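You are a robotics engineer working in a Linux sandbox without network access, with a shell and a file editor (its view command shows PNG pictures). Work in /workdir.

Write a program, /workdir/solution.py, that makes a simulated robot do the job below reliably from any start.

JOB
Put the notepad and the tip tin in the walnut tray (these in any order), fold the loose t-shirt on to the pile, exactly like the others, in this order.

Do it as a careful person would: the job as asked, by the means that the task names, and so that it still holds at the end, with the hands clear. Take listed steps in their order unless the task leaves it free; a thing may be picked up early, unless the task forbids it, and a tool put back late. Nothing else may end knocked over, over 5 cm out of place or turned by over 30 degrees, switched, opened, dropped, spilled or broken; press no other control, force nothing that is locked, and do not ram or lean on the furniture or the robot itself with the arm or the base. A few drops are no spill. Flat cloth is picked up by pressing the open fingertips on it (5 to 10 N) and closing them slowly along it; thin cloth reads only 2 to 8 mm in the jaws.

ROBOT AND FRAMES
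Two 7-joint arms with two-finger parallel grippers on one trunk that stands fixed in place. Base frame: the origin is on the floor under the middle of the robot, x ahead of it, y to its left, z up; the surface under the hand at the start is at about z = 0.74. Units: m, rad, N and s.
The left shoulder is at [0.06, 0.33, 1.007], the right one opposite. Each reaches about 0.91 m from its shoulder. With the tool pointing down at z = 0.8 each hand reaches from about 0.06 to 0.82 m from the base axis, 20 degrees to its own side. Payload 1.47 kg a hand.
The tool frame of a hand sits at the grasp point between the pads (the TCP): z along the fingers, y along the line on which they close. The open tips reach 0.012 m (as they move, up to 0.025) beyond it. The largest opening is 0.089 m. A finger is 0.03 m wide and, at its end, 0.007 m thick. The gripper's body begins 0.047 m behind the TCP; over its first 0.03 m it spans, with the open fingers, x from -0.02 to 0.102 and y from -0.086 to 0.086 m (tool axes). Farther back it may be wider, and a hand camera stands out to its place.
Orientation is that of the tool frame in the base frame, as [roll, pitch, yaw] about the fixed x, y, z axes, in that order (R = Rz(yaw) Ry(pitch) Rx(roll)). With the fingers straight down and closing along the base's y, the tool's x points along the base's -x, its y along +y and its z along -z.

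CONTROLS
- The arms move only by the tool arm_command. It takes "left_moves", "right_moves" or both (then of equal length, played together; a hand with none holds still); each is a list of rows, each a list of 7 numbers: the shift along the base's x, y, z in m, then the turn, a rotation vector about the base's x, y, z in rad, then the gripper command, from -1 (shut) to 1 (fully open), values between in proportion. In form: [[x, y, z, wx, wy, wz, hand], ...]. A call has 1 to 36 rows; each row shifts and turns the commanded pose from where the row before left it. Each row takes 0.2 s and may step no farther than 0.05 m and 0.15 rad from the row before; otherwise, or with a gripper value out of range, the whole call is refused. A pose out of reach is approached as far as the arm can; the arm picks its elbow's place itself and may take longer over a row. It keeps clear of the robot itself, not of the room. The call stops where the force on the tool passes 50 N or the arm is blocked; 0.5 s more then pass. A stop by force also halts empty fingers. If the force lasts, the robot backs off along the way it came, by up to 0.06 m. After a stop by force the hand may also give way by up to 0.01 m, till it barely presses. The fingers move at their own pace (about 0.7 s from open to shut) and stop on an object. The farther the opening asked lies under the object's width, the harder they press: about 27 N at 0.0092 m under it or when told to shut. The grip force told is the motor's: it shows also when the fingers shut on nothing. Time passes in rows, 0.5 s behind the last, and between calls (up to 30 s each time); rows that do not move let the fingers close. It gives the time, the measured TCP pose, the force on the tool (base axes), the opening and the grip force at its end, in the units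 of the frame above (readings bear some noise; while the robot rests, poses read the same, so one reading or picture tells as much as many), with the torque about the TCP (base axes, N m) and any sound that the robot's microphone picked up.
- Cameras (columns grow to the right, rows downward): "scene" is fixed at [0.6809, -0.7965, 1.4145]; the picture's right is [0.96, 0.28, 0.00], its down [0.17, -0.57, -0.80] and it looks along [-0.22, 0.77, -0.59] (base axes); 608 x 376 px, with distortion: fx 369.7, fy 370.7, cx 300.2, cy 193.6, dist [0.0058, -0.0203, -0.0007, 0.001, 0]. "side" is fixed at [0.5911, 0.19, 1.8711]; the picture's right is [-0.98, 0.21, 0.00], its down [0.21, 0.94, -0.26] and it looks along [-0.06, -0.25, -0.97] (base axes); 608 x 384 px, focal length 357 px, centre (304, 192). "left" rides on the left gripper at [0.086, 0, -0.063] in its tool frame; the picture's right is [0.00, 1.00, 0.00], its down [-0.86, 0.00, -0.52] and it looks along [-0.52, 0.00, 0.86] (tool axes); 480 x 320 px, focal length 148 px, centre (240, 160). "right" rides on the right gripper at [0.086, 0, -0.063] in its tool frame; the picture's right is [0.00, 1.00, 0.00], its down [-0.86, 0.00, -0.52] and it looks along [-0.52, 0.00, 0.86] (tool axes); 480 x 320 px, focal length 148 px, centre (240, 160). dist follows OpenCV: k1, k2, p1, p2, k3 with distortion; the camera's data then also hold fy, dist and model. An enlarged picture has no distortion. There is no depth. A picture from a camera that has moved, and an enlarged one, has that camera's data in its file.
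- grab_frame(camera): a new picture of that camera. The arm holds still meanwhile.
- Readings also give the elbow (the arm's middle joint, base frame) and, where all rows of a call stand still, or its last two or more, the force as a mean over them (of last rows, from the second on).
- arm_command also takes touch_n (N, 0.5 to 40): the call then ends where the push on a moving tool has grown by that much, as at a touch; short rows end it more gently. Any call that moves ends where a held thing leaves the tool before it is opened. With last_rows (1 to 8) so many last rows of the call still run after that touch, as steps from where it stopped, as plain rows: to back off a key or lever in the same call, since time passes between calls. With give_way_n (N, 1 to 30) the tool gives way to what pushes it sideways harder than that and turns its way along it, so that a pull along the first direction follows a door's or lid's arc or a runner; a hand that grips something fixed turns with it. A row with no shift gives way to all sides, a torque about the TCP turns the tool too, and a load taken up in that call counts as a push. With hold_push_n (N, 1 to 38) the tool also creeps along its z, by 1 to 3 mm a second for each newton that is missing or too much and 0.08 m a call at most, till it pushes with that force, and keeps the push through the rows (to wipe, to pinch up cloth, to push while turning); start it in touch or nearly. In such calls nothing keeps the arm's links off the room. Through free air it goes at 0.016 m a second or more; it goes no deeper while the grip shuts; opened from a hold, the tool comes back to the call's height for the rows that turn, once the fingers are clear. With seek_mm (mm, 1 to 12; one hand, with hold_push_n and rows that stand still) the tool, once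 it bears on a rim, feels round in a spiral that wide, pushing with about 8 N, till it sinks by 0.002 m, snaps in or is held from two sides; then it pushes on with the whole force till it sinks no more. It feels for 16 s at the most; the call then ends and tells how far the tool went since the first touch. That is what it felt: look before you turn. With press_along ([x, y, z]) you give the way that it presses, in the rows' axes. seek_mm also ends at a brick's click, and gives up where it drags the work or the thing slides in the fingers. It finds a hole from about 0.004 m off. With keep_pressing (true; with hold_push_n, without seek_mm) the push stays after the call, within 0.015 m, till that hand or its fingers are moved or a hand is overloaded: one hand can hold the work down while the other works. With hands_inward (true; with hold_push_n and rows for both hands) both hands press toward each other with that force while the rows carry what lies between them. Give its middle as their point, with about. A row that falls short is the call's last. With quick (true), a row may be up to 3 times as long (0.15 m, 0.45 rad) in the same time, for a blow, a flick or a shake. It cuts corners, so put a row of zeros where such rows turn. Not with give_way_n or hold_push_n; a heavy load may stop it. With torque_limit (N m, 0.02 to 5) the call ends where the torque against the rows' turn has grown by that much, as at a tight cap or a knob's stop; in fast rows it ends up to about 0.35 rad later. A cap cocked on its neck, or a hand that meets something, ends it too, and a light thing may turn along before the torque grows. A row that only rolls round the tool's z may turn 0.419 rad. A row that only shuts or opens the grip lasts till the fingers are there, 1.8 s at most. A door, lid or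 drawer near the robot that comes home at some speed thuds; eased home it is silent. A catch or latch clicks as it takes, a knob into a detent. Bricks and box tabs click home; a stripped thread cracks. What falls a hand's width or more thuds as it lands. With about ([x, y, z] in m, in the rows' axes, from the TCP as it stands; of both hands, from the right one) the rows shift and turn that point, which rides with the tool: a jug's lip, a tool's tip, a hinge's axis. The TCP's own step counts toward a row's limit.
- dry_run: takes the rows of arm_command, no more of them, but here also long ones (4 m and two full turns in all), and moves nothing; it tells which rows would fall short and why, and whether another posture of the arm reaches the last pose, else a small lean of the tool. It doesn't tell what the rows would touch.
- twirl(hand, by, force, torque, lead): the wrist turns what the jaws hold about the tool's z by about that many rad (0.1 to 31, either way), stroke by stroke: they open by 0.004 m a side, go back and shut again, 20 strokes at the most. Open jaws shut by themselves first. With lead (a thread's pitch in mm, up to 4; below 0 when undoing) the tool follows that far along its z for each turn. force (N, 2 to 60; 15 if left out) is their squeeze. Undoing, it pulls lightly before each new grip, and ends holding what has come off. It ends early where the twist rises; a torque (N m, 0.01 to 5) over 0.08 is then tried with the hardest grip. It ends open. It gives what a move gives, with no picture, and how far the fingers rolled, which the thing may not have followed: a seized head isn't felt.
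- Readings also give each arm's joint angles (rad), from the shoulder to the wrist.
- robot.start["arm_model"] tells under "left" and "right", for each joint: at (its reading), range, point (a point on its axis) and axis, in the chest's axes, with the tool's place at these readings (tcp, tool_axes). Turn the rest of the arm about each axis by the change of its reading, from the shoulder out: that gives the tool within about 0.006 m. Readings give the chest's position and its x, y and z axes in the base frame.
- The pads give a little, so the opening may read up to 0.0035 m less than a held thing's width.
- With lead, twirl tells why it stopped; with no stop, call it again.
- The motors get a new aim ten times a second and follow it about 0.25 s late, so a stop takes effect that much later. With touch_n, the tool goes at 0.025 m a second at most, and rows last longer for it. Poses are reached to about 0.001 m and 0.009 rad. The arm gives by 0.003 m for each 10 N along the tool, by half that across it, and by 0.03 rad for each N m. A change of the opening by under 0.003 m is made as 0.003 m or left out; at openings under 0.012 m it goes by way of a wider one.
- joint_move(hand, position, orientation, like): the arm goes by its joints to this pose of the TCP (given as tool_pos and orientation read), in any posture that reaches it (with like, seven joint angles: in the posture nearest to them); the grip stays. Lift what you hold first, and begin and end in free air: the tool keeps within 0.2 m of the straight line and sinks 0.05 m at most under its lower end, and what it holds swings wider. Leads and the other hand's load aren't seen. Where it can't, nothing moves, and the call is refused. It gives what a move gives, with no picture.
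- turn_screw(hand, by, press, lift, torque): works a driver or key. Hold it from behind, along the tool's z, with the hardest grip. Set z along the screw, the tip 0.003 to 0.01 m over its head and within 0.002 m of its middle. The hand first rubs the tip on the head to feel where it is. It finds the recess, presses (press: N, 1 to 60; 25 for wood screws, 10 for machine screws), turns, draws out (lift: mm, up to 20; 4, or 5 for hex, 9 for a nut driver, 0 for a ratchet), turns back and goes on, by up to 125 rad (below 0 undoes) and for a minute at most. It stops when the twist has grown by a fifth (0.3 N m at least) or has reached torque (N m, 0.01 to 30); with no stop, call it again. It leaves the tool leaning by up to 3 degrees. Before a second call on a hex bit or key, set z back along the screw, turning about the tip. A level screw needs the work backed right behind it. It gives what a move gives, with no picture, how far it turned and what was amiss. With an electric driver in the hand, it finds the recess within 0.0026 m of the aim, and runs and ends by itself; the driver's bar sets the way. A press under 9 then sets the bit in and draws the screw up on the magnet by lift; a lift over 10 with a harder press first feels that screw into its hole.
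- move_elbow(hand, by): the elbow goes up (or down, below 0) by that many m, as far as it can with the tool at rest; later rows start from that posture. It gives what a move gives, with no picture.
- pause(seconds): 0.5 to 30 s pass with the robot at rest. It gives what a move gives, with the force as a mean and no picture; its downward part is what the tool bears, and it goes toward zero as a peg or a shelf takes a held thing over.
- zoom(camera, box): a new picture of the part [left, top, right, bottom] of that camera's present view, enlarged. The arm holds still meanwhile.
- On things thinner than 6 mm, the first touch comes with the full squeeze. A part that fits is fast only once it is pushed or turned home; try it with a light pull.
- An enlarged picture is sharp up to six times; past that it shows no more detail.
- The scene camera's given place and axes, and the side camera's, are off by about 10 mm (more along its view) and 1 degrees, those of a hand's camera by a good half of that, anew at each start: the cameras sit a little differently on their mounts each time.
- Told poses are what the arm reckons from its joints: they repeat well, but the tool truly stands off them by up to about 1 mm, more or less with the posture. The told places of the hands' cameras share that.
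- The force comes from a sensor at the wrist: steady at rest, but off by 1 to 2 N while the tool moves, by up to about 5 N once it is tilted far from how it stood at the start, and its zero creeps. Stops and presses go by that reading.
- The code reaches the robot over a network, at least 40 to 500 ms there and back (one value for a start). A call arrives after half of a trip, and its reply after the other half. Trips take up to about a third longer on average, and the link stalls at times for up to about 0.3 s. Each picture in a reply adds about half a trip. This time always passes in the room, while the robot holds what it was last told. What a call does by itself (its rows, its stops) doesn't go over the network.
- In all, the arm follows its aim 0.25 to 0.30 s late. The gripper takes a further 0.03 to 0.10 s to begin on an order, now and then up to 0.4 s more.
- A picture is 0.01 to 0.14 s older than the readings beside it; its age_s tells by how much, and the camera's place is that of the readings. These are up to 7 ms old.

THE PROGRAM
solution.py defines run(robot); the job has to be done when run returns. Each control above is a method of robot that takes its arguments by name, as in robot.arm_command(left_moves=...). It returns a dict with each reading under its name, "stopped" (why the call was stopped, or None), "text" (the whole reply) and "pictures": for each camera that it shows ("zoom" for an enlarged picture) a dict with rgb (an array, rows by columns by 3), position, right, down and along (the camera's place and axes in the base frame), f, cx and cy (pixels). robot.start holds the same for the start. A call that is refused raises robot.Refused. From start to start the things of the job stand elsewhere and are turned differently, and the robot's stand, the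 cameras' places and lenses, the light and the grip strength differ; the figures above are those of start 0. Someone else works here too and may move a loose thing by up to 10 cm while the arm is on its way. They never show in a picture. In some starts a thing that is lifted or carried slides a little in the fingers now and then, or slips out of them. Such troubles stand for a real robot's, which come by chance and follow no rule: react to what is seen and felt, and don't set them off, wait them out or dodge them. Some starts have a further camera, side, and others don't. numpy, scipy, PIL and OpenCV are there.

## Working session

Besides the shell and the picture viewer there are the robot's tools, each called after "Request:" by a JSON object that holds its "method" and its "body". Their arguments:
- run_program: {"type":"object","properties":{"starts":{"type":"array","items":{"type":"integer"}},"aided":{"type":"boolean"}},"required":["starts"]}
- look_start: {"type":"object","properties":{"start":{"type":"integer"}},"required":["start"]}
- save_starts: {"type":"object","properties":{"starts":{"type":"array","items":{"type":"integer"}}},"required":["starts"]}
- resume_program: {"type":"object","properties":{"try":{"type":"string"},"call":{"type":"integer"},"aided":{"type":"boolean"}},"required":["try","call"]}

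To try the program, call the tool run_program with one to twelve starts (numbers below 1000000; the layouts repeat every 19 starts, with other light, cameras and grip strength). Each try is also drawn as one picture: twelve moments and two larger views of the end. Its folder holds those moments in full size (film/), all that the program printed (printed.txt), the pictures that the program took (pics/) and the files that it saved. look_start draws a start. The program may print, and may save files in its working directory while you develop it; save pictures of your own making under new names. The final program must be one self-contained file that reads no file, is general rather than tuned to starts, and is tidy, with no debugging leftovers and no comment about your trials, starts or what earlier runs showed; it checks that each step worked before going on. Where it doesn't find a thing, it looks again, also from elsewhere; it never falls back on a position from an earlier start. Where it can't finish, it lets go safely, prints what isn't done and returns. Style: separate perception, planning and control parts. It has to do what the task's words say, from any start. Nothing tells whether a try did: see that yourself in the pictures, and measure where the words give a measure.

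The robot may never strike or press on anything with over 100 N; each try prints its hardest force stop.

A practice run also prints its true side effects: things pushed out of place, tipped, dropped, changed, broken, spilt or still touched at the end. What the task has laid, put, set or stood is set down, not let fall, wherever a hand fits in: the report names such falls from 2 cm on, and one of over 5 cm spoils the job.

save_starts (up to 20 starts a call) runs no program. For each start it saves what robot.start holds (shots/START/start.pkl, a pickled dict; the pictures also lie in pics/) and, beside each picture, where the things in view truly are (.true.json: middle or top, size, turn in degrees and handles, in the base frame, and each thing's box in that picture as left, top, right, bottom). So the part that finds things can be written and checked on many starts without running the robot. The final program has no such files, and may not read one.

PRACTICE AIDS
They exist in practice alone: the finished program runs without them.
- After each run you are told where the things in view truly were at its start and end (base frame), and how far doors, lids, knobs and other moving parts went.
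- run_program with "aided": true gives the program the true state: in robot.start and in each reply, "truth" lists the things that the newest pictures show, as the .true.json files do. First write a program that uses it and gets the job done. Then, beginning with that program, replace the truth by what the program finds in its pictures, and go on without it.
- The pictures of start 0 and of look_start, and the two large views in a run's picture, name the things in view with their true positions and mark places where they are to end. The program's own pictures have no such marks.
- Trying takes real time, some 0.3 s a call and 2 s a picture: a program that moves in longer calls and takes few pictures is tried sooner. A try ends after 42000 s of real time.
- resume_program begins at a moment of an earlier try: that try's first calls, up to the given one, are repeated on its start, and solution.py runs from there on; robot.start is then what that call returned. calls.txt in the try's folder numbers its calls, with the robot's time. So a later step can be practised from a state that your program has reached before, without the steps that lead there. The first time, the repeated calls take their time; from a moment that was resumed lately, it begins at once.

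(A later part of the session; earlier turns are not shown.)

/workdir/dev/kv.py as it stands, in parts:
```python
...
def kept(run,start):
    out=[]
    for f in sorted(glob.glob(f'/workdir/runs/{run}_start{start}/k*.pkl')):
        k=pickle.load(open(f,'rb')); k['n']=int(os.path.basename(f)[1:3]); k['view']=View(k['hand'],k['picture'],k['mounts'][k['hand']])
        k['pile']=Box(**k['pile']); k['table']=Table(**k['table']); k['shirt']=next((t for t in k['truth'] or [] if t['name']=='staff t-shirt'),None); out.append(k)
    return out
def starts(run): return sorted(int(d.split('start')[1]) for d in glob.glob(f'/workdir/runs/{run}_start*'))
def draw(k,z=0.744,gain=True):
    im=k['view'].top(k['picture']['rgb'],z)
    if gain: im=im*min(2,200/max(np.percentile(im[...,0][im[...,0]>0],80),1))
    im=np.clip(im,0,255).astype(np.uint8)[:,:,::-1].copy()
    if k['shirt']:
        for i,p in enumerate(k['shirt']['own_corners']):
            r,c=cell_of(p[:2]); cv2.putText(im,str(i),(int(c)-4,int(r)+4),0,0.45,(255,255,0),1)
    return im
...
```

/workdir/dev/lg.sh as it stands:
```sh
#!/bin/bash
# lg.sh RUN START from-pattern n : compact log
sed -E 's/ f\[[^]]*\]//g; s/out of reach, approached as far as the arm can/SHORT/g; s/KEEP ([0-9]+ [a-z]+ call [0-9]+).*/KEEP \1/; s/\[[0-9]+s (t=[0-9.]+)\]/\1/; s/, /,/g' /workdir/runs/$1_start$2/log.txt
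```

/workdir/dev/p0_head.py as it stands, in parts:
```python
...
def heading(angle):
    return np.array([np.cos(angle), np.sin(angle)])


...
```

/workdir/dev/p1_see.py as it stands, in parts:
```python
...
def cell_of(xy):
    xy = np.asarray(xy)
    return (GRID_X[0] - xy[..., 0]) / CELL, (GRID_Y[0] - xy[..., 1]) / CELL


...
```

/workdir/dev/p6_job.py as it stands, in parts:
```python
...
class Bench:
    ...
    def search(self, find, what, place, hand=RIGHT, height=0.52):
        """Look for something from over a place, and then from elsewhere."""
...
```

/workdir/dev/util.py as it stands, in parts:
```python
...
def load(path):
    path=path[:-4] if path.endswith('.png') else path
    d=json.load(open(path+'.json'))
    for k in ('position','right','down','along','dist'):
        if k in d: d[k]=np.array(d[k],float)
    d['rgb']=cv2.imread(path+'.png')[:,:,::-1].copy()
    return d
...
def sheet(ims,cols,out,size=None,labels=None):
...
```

View /workdir/tmp/a.png

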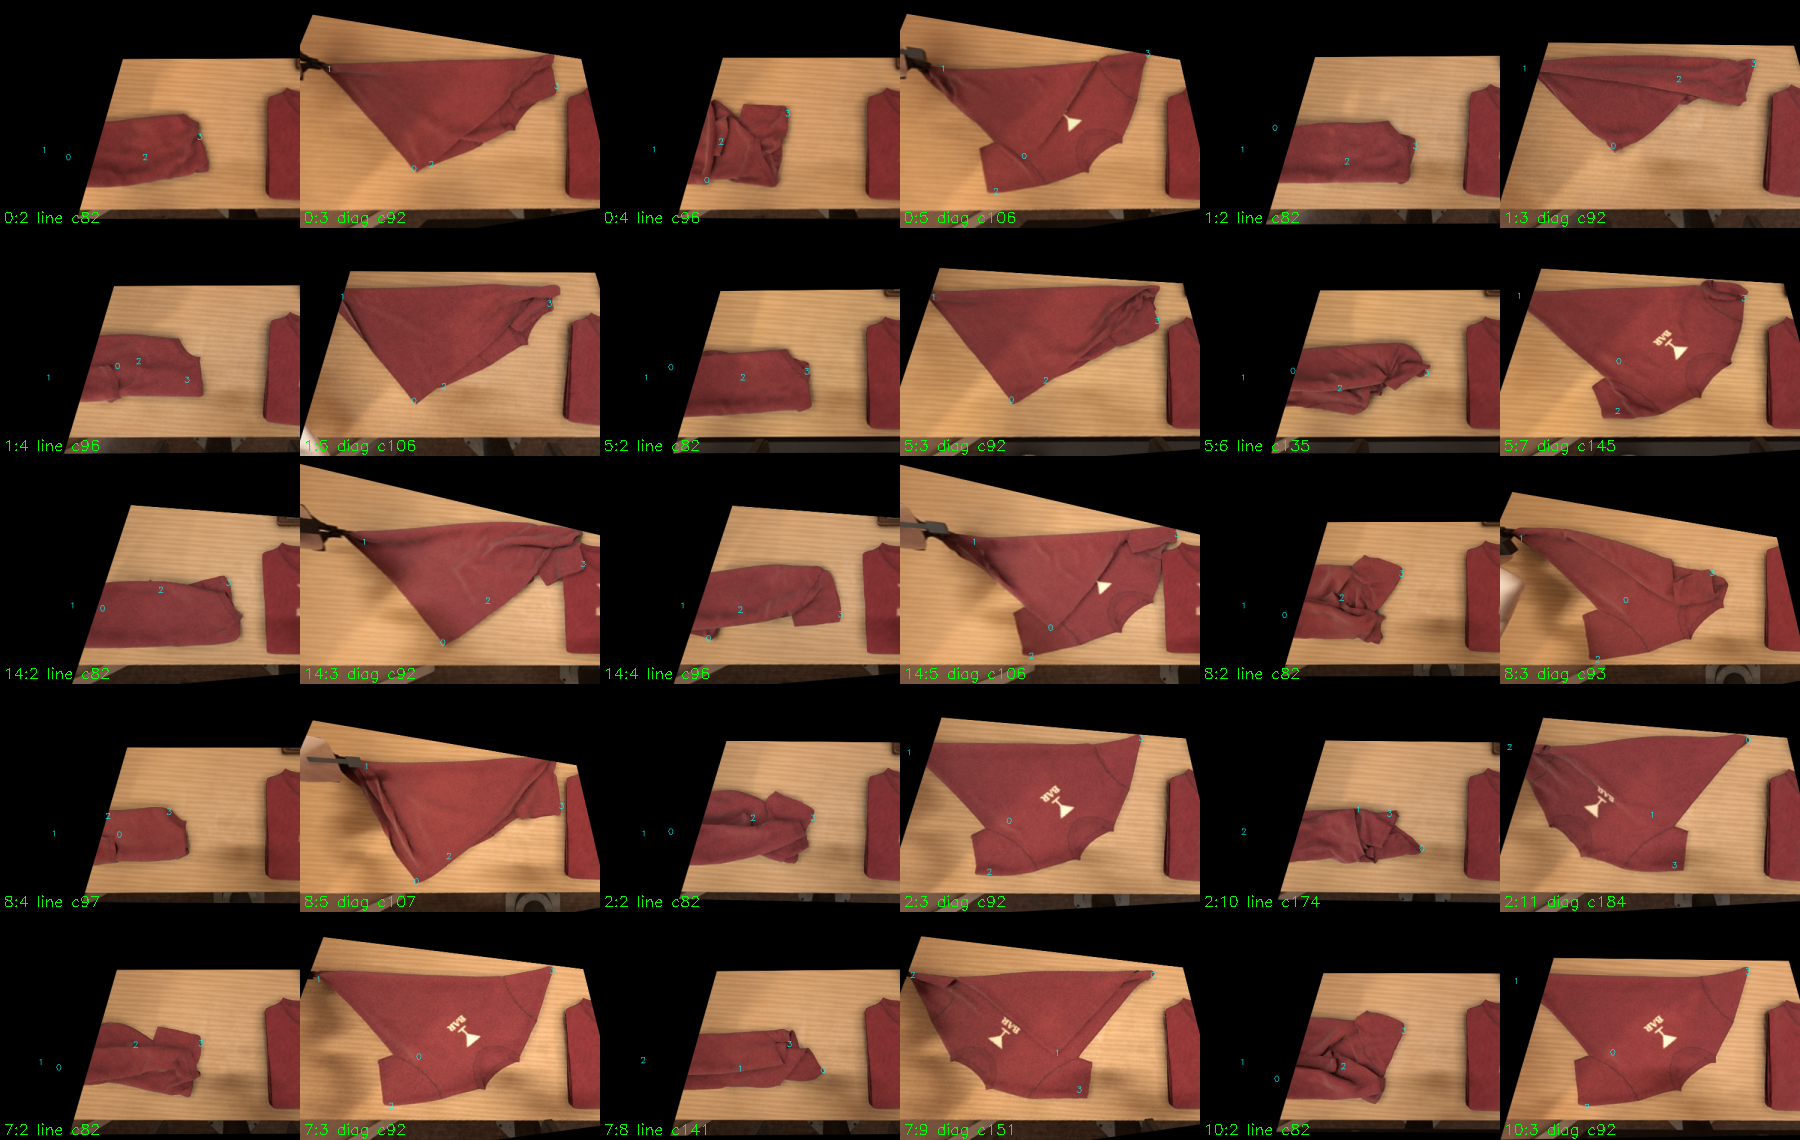

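```bash
cd /workdir; for r in 017 014; do for d in runs/${r}_start*; do s=${d##*start}; echo "$r $s: $(grep -m1 ' tip \[' $d/log.txt | cut -c1-120) $(grep -A4 -m1 ' tip \[' $d/log.txt | tail -2| grep -o 'w0.0[0-9]*' | sed -n '1p;3p' | tr '\n' ' ') $(grep -m1 'diagonal' $d/log.txt) $(grep -m1 'left at' $d/log.txt | grep -o 'logo.*')"; done; done; dev/lg.sh 017 0 | sed -n '/tip \[/,$p' | head -40 | cut -c1-200
```

```text
017 0:     tip [0.502 0.658] Stance(xy=([0.466, 0.466]), yaw=1.3667, lean=0.0) w0.0032 w0.0032      diagonal 0.7360 -0.0073 0.6979 logo 0.0 yaw 1.5707
017 1:     tip [0.554 0.489] Stance(xy=([0.531, 0.306]), yaw=1.3034, lean=0.0) w0.0080 w0.0034      diagonal 0.7592 -0.1380 0.7479 logo 0.0 yaw -1.5707
017 10:     tip [0.456 0.403] Stance(xy=([0.453, 0.228]), yaw=1.1701, lean=0.0) w0.0047 w0.0040      diagonal 0.7796 -0.1394 0.6999 logo 0.9329 yaw 1.5707
017 13:     tip [0.476 0.599] Stance(xy=([0.524, 0.403]), yaw=0.6289, lean=0.0) w0.0039 w0.0037      diagonal 0.7904 -0.1229 0.6459 logo 0.9776 yaw 1.5707
017 14:     tip [0.506 0.904] Stance(xy=([0.505, 0.716]), yaw=1.1172, lean=0.0) w0.0036 w0.0032      diagonal 0.7289 0.0676 0.6899 logo 0.3905 yaw -1.5707
017 17:     tip [0.401 0.906] Stance(xy=([0.437, 0.715]), yaw=0.8394, lean=0.0) w0.0081 w0.0037      diagonal 0.7703 0.0973 0.5919 logo 1.0623 yaw 1.5707
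017 18:     tip [0.557 0.593] Stance(xy=([0.538, 0.408]), yaw=1.2714, lean=0.0) w0.0044 w0.0041      diagonal 0.7766 -0.0597 0.7499 logo 0.9776 yaw 1.5707
017 2:     tip [0.538 0.558] Stance(xy=([0.556, 0.375]), yaw=1.0260, lean=0.0) w0.0038 w0.0035      diagonal 0.8043 -0.1161 0.7979 logo 0.9588 yaw 1.5707
017 3:     tip [0.602 0.587] Stance(xy=([0.607, 0.404]), yaw=1.0994, lean=0.0) w0.0085 w0.0040      diagonal 0.7730 -0.0713 0.8321 logo 0.9705 yaw 1.5707
017 5:     tip [0.452 0.643] Stance(xy=([0.498, 0.446]), yaw=0.6785, lean=0.0) w0.0035 w0.0031      diagonal 0.7323 -0.0948 0.6459 logo 0.9376 yaw 1.5707
017 7:     tip [0.449 0.568] Stance(xy=([0.456, 0.388]), yaw=1.1272, lean=0.0) w0.0083 w0.0035      diagonal 0.7738 -0.0400 0.7479 logo 0.9329 yaw 1.5707
017 8:     tip [0.595 0.755] Stance(xy=([0.586, 0.562]), yaw=1.2472, lean=0.0) w0.0040 w0.0036      diagonal 0.7617 -0.0019 0.7939 logo 0.0 yaw 1.5707
014 0:       diagonal 0.7780 -0.0075 0.6679 
014 1:       diagonal 0.7404 -0.1400 0.7179 
014 10:       diagonal 0.7907 -0.1395 0.6699 
014 14:       diagonal 0.7511 0.0676 0.6899 
014 17:       diagonal 0.7076 0.0973 0.5919 
014 18:       diagonal 0.7830 -0.0612 0.7199 
014 3:       diagonal 0.7671 -0.0658 0.8139 
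014 5:       diagonal 0.7167 -0.0949 0.6179 
014 7:       diagonal 0.7882 -0.0420 0.7179 
014 8:       diagonal 0.7558 -0.0020 0.8082 
    tip [0.502 0.658] Stance(xy=([0.466,0.466]),yaw=1.3667,lean=0.0)
76 t=100.5  | [0.466,0.466,0.818] w0.0447 | [0.388,-0.178,1.157] w0.0887
77 t=101.7  | [0.467,0.465,0.768] w0.0452 | [0.388,-0.178,1.157] w0.0887
78 t=105.0  | [0.468,0.466,0.768] w0.0032 | [0.388,-0.178,1.157] w0.0887
79 t=109.2  | [0.427,0.023,1.566] w0.0032 | [0.388,-0.178,1.158] w0.0887
80 t=114.1  | [0.428,0.682,1.13] w0.0032 | [0.388,-0.178,1.158] w0.0887
81 t=115.3  | [0.427,0.681,1.131] w0.0032 | [0.4,0.084,1.109] w0.0887
    KEEP 2 line call 82
83 t=118.0  | [0.428,0.681,1.13] w0.0032 | [0.385,0.165,0.817] w0.0548
84 t=120.0  | [0.428,0.681,1.13] w0.0032 | [0.384,0.166,0.767] w0.0548
85 t=127.7  | [0.427,0.681,1.13] w0.0032 | [0.384,0.168,0.768] w0.0067
86 t=130.7  | [0.308,0.683,1.249] w0.0032 | [0.308,0.021,1.245] w0.0067
87 t=133.6 touch | [0.309,0.728,1.248] w0.0032 | [0.308,-0.023,1.245] w0.0067
    diagonal 0.7360 -0.0073 0.6979
88 [1314s t=None]  every row is in reach | [0.309,0.728,1.248] w0.0032 | [0.308,-0.023,1.245] w0.0067
    dry ok
89 t=138.2  | [0.696,0.728,0.8] w0.0032 | [0.698,-0.009,0.799] w0.0067
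90 t=141.5  | [0.696,0.729,0.8] w0.0032 | [0.693,-0.01,0.899] w0.0600
91 t=144.0  | [0.696,0.728,0.8] w0.0032 | [0.414,0.141,1.16] w0.0887
    KEEP 3 diag call 92
    left at [0.349 0.574] shoulder 1.0 logo 0.0 yaw 1.5707
93 t=151.0  | [0.428,0.023,1.57] w0.0029 | [0.385,-0.177,1.159] w0.0887
94 t=155.8  | [0.43,0.681,1.13] w0.0029 | [0.385,-0.177,1.159] w0.0887
95 t=157.5  | [0.43,0.681,1.13] w0.0029 | [0.4,0.083,1.108] w0.0887
    KEEP 4 line call 96
97 t=159.8  | [0.43,0.681,1.13] w0.0029 | [0.54,0.233,0.819] w0.0548
98 t=161.0  | [0.43,0.681,1.13] w0.0029 | [0.54,0.235,0.769] w0.0548
99 t=164.4  | [0.429,0.681,1.13] w0.0029 | [0.54,0.236,0.769] w0.0043
100 t=167.7  | [0.307,0.638,1.248] w0.0029 | [0.307,0.022,1.244] w0.0043
101 t=171.3 touch | [0.308,0.699,1.248] w0.0029 | [0.308,-0.04,1.243] w0.0043
    diagonal 0.7240 -0.0073 0.6979
102 [2679s t=None]  every row is in reach | [0.308,0.699,1.248] w0.0029 | [0.308,-0.04,1.243] w0.0043
    dry ok
103 t=175.0  | [0.698,0.717,0.801] w0.0029 | [0.697,-0.005,0.801] w0.0043
104 t=177.3  | [0.697,0.717,0.798] w0.0029 | [0.693,-0.01,0.898] w0.0597
105 t=178.9  | [0.698,0.717,0.799] w0.0029 | [0.409,0.142,1.161] w0.0887
    KEEP 5 diag call 106
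    left at [0.22  0.587] shoulder 1.0 logo 0.4541 yaw -1.5707
107 t=183.8  left hand SHORT: row 16 (row 16: joint 7 at its end (1 is at the shoulder); short by 0.052 m and 0.227 rad) | [0.49,0.336,1.204] w0.0029 | [0.388,-0.176,1.158] w0.0887
108 t=184.7  left hand SHORT: row 1 (row 1: joint 7 at its end (1 is at the shoulder); short by 0.05 m and 0.227 rad) | [0.488,0.334,1.204] w0.0029 | [0.389,-0.178,1.158] w0.0887
```

```bash
cd /workdir; cat > tmp/tips.py <<'E'
import sys,re
exec(open('/workdir/dev/kv.py').read().split("if __name__")[0])
run=sys.argv[1]; ims=[]; labs=[]
for s in starts(run):
    k=kept(run,s)[0]
    log=open(f'/workdir/runs/{run}_start{s}/log.txt').read()
    m=re.search(r' tip \[.*?xy=\(\[\s*([-\d.]+)\s*,\s*([-\d.]+)\s*\]\), yaw=([-\d.]+)',log); x,y,yaw=map(float,m.groups())
    im=draw(k,0.75); c=k['shirt']['centre'] if k['shirt'] else (x,y-0.15); r,cc=map(int,cell_of(c[:2])); S=2
    im=cv2.resize(im[r-110:r+110,cc-110:cc+110],None,fx=S,fy=S,interpolation=cv2.INTER_CUBIC)
    P=lambda p: tuple(((np.array(cell_of(p))[::-1]-(cc-110,r-110))*S).astype(int))
    cv2.arrowedLine(im,P((x,y)),P(np.array((x,y))+0.04*heading(yaw)),(0,255,0),1)
    n=heading(yaw+np.pi/2)*0.0225
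    cv2.line(im,P((x,y)+n),P((x,y)-n),(255,255,255),1)
    ims.append(im); labs.append(f'{s} yaw {yaw:.2f}')
sheet(ims,4,'/workdir/tmp/a.png',labels=labs)
E
python3 tmp/tips.py 017
```

```text
(no output)
```

View /workdir/tmp/a.png

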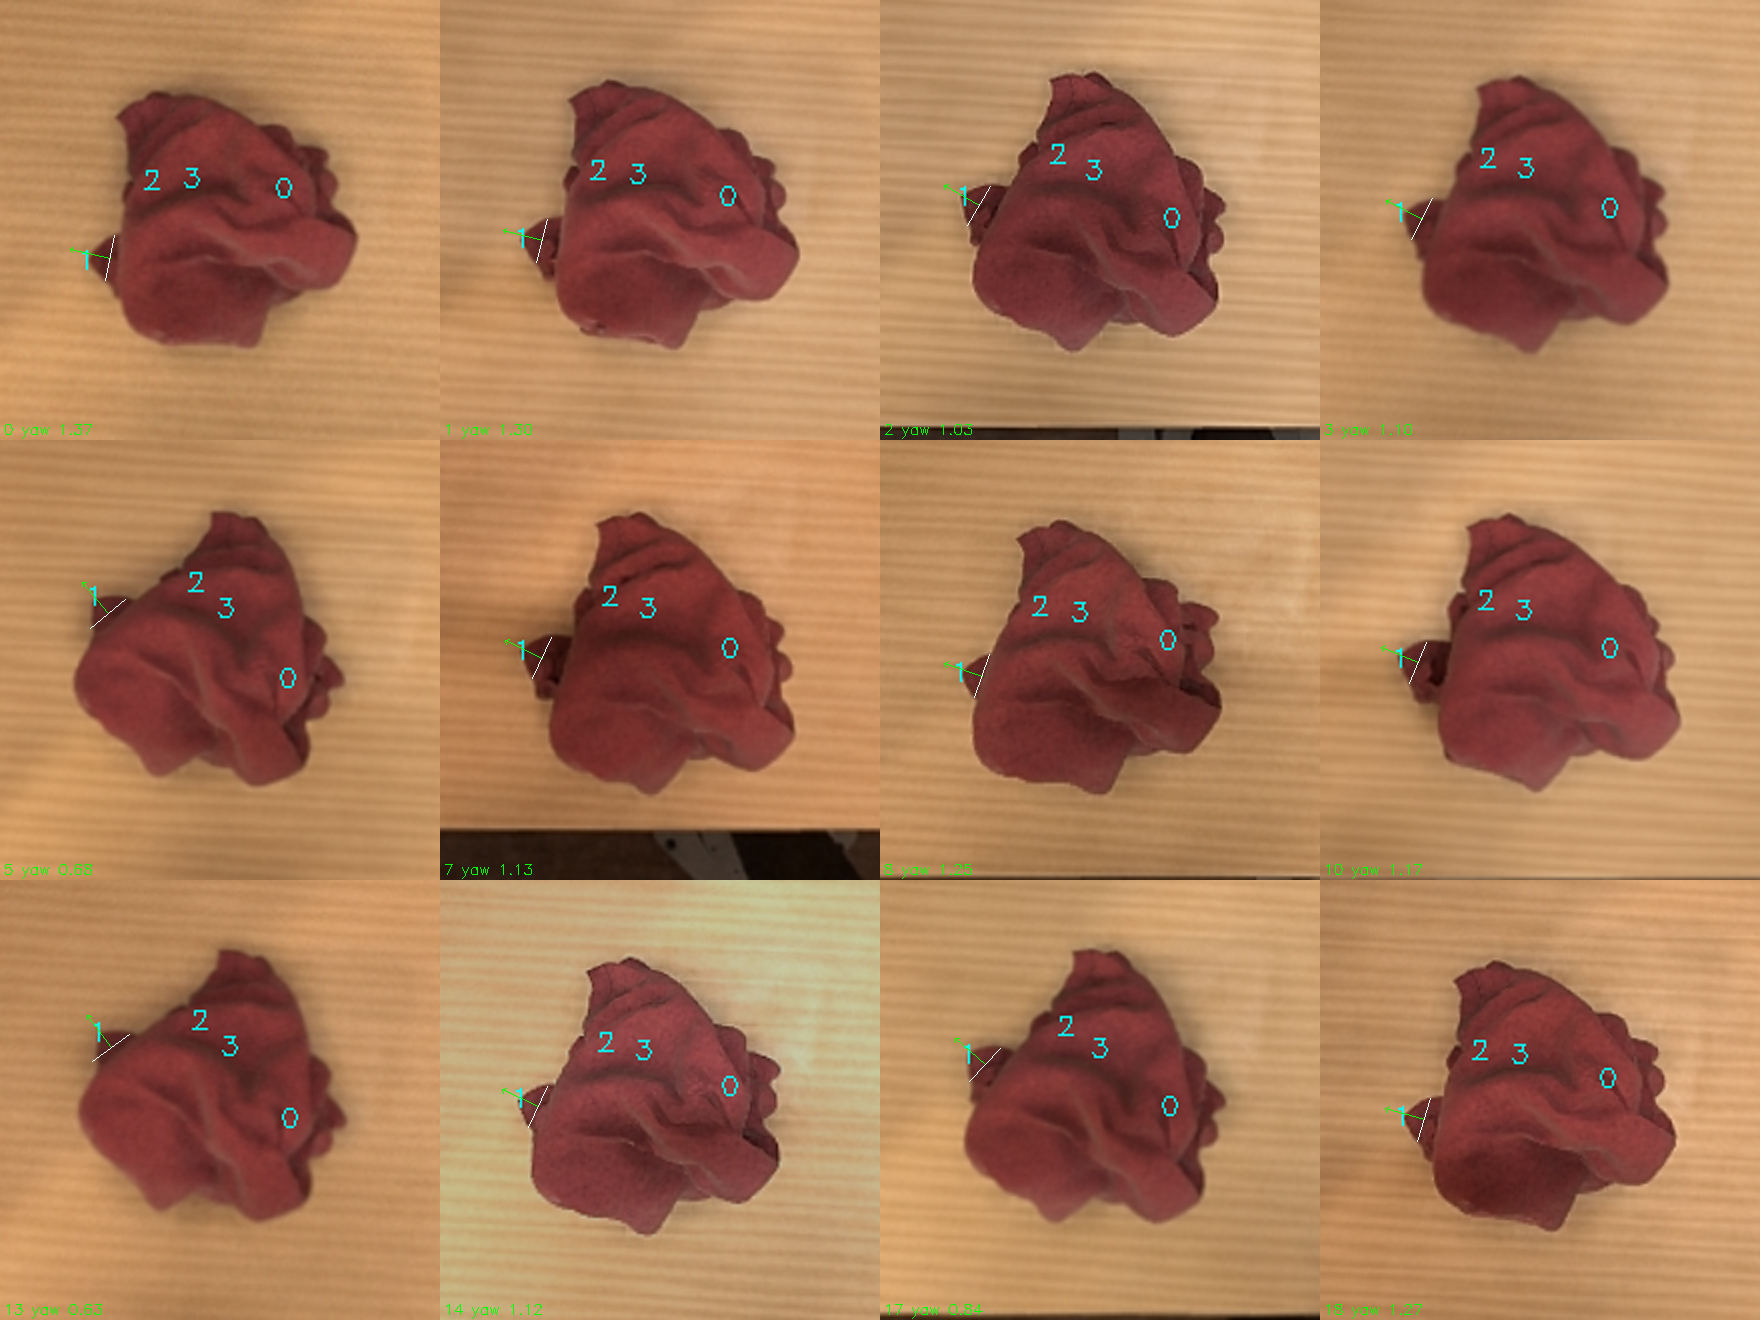

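```bash
cd /workdir; C=3 python3 dev/kv.py 017 x 0:2,3,5 5:2,3 14:3,5 1:5 8:3 ; python3 -c "
import pickle,numpy as np
s=pickle.load(open('/workdir/shots/0/start.pkl','rb'))
m=s['arm_model']['left']
print(m.keys() if isinstance(m,dict) else type(m))
for k,v in m.items(): print(k,v)
"
```

```text
dict_keys(['at', 'range', 'point', 'axis', 'slides', 'tcp', 'tool_axes'])
at [0.68155, -0.29147, -0.25883, 2.15182, -0.07697, 1.27322, -2.68606]
range [[-3.05433, 3.05433], [-2.02458, 2.05949], [-3.05433, 3.05433], [-0.05236, 3.15905], [-3.05433, 3.05433], [-1.65806, 3.10669], [-3.05433, 3.05433]]
point [[0.06, 0.33, 0.0], [0.06, 0.33, 0.0], [-0.0054, 0.383, 0.2806], [0.0408, 0.3629, 0.2952], [0.3578, 0.2141, 0.2686], [0.3578, 0.2141, 0.2686], [0.426, 0.1807, 0.1715]]
axis [[0.0, 0.0, -1.0], [0.63, 0.7766, 0.0], [0.2231, -0.181, -0.9578], [0.4186, 0.9052, -0.0736], [-0.8584, 0.4208, 0.2935], [0.4402, 0.8979, 0.0], [0.0003, -0.0001, 1.0]]
slides [False, False, False, False, False, False, False]
tcp [0.426, 0.1807, 0.0217]
tool_axes [[-1.0, 0.0002, 0.0003], [0.0002, 1.0, 0.0001], [-0.0003, 0.0001, -1.0]]
```

View /workdir/tmp/a.png

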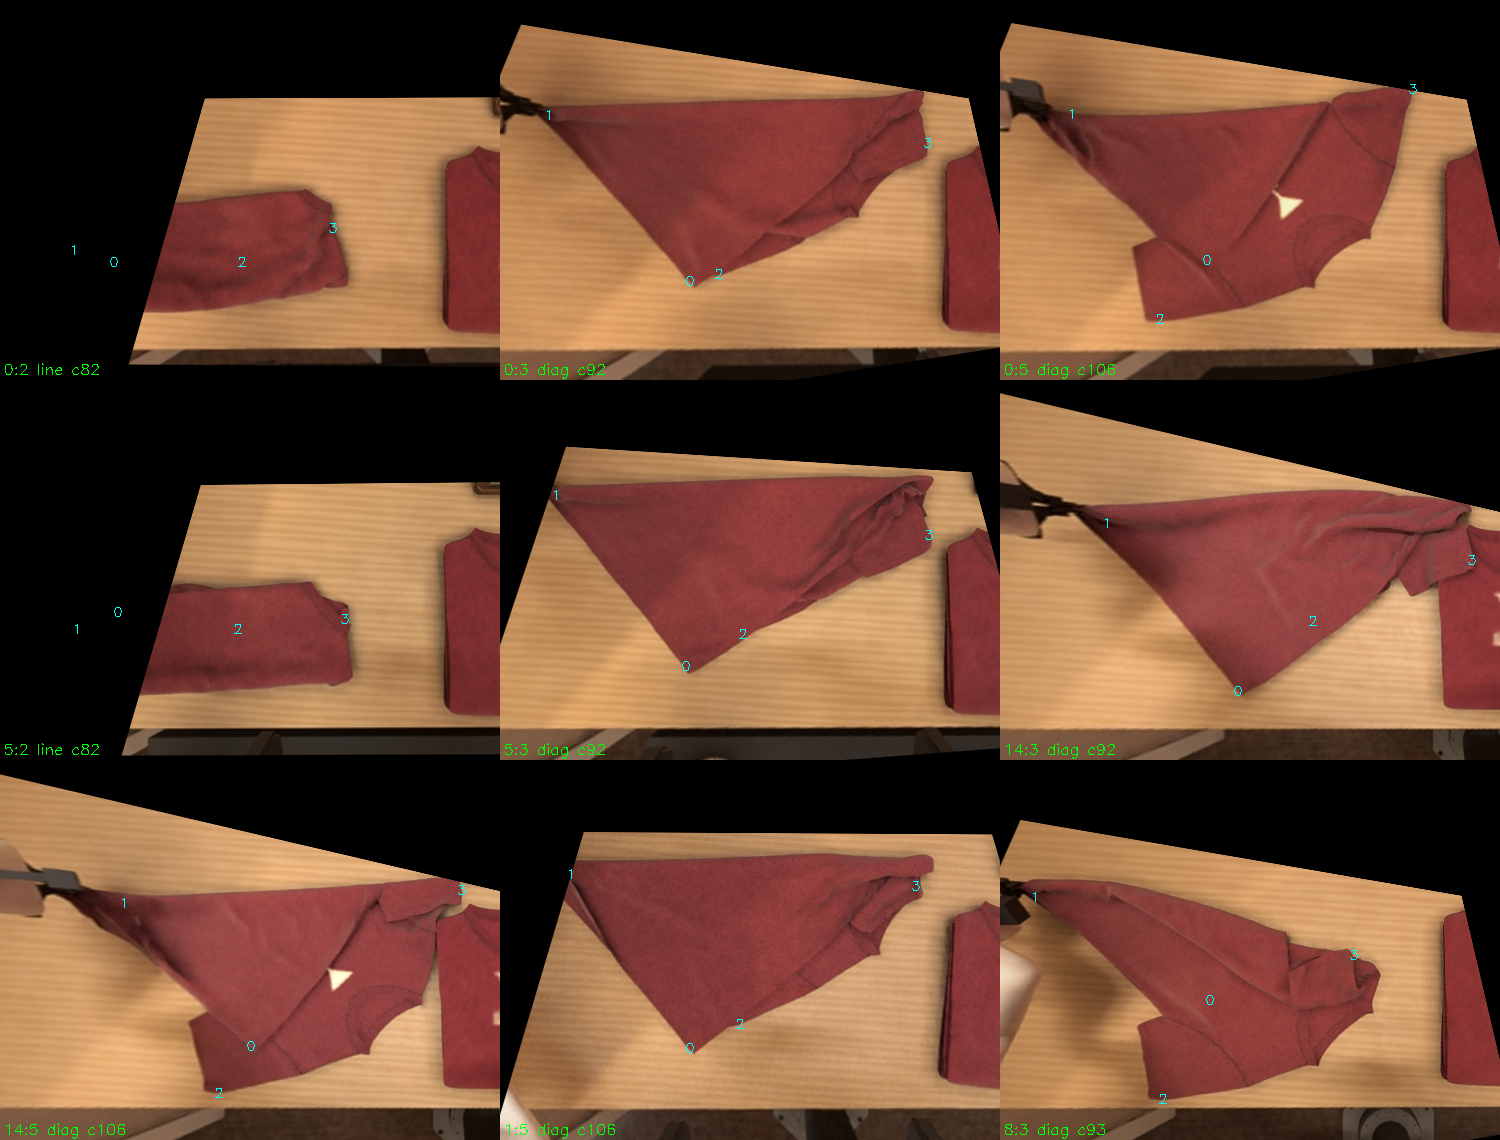

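```bash
cd /workdir; dev/lg.sh 017 17 | sed -n '/tip \[/,$p' | head -32 | cut -c1-260; echo; dev/lg.sh 017 7 | sed -n '/side 0/,/MISHAP/p' | grep -v '^[0-9]' | cut -c1-260; tail -3 runs/017_start17/calls.txt | cut -c1-300; grep -n '' runs/017_start17/calls.txt | sed -n '88,96p' | cut -c1-250
```

```text
    tip [0.401 0.906] Stance(xy=([0.437,0.715]),yaw=0.8394,lean=0.0)
89 t=107.9  | [0.436,0.715,0.818] w0.0456 | [0.365,0.037,1.158] w0.0887
90 t=108.9  | [0.437,0.715,0.769] w0.0456 | [0.365,0.037,1.158] w0.0887
91 t=116.5  | [0.438,0.718,0.768] w0.0081 | [0.365,0.037,1.158] w0.0887
92 t=121.1  | [0.381,0.107,1.564] w0.0037 | [0.365,0.037,1.158] w0.0887
93 t=125.9  | [0.382,0.769,1.13] w0.0037 | [0.365,0.037,1.158] w0.0887
94 t=126.9  | [0.382,0.77,1.131] w0.0037 | [0.354,0.131,1.108] w0.0887
    KEEP 2 line call 95
96 t=129.5  | [0.382,0.769,1.13] w0.0037 | [0.463,0.244,0.82] w0.0549
97 t=131.3  | [0.382,0.769,1.13] w0.0037 | [0.461,0.243,0.766] w0.0549
98 t=134.7  | [0.382,0.769,1.131] w0.0037 | [0.461,0.246,0.768] w0.0040
99 t=137.8  | [0.261,0.801,1.249] w0.0037 | [0.26,0.126,1.243] w0.0040
100 t=141.0 touch | [0.261,0.856,1.249] w0.0037 | [0.26,0.071,1.244] w0.0040
    diagonal 0.7703 0.0973 0.5919
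101 [1294s t=None]  every row is in reach | [0.261,0.856,1.249] w0.0037 | [0.26,0.071,1.244] w0.0040
    dry ok
102 t=144.7  | [0.592,0.868,0.829] w0.0037 | [0.591,0.098,0.828] w0.0040
103 t=147.5  | [0.592,0.867,0.828] w0.0037 | [0.593,0.096,0.928] w0.0601
104 t=149.1  | [0.592,0.867,0.828] w0.0037 | [0.305,0.155,1.165] w0.0887
    KEEP 3 diag call 105
    left at [0.282 0.607] shoulder 1.0 logo 1.0623 yaw 1.5707
    shoulder Stance(xy=([0.232,0.463]),yaw=0.6723,lean=0.6499)
106 t=150.9  right hand SHORT: row 2 (row 2: the arm would meet the other arm; short by 0.047 m and 0.087 rad) | [0.592,0.868,0.828] w0.0037 | [0.261,0.263,1.059] w0.0403
107 t=151.7  right hand SHORT: row 1 (row 1: the arm would meet the other arm; short by 0.031 m and 0.052 rad) | [0.592,0.868,0.828] w0.0037 | [0.26,0.27,1.049] w0.0403
108 t=152.6  right hand SHORT: row 1 (row 1: the arm would meet the robot's body; short by 0.048 m and 0.07 rad) | [0.592,0.868,0.828] w0.0037 | [0.26,0.27,1.049] w0.0403
    MISHAP a hand did not get to its place
109 t=155.4  | [0.583,0.858,0.927] w0.0601 | [0.26,0.271,1.049] w0.0403
110 t=156.9  | [0.414,0.564,1.256] w0.0887 | [0.365,0.037,1.157] w0.0887
111 t=158.0  | [0.414,0.564,1.258] w0.0887 | [0.365,0.037,1.158] w0.0887
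112 t=159.7  | [0.414,0.564,1.258] w0.0887 | [0.365,0.038,1.158] w0.0887
    KEEP 4 see call 113
114 t=161.0  | [0.384,0.383,1.137] w0.0887 | [0.365,0.037,1.158] w0.0887

    side 0.5724
    dry ok
    KEEP 4 see call 104
    shirt [ 0.519 -0.039] [[-0.999  0.036] [-0.018  0.99 ]] logo 0.9705 flat True collar 1.00 far shoulder 1.00 far side 1.00 hem 1.00
    tuck 0.129 0.1230 {'left': Stance(xy=([0.384,0.618]),yaw=1.5888,lean=0.0),'right': Stance(xy=([0.389,0.017]),yaw=1.5888,lean=0.0)}
    KEEP 5 see call 115
    shirt [ 0.487 -0.04 ] [[-0.995  0.034] [-0.032  1.001]] logo 0.9882 flat False collar 1.00 far shoulder 1.00 far side 1.00 hem 0.65
    MISHAP the first tuck spoilt it
133 189.2 s arm_command
134 190.0 s arm_command
135 191.8 s arm_command
88:88 106.2 s zoom
89:89 107.9 s arm_command
90:90 108.9 s arm_command
91:91 116.5 s arm_command
92:92 121.1 s arm_command
93:93 125.9 s arm_command
94:94 126.9 s arm_command
95:95 127.0 s zoom
96:96 129.5 s arm_command
```

```bash
cd /workdir; C=4 python3 dev/kv.py 017 x 7:4,5 2:4,5,6 3:4,5,6 13:4,5,6 18:4,5,6 17:3 5:8
```

```text
(no output)
```

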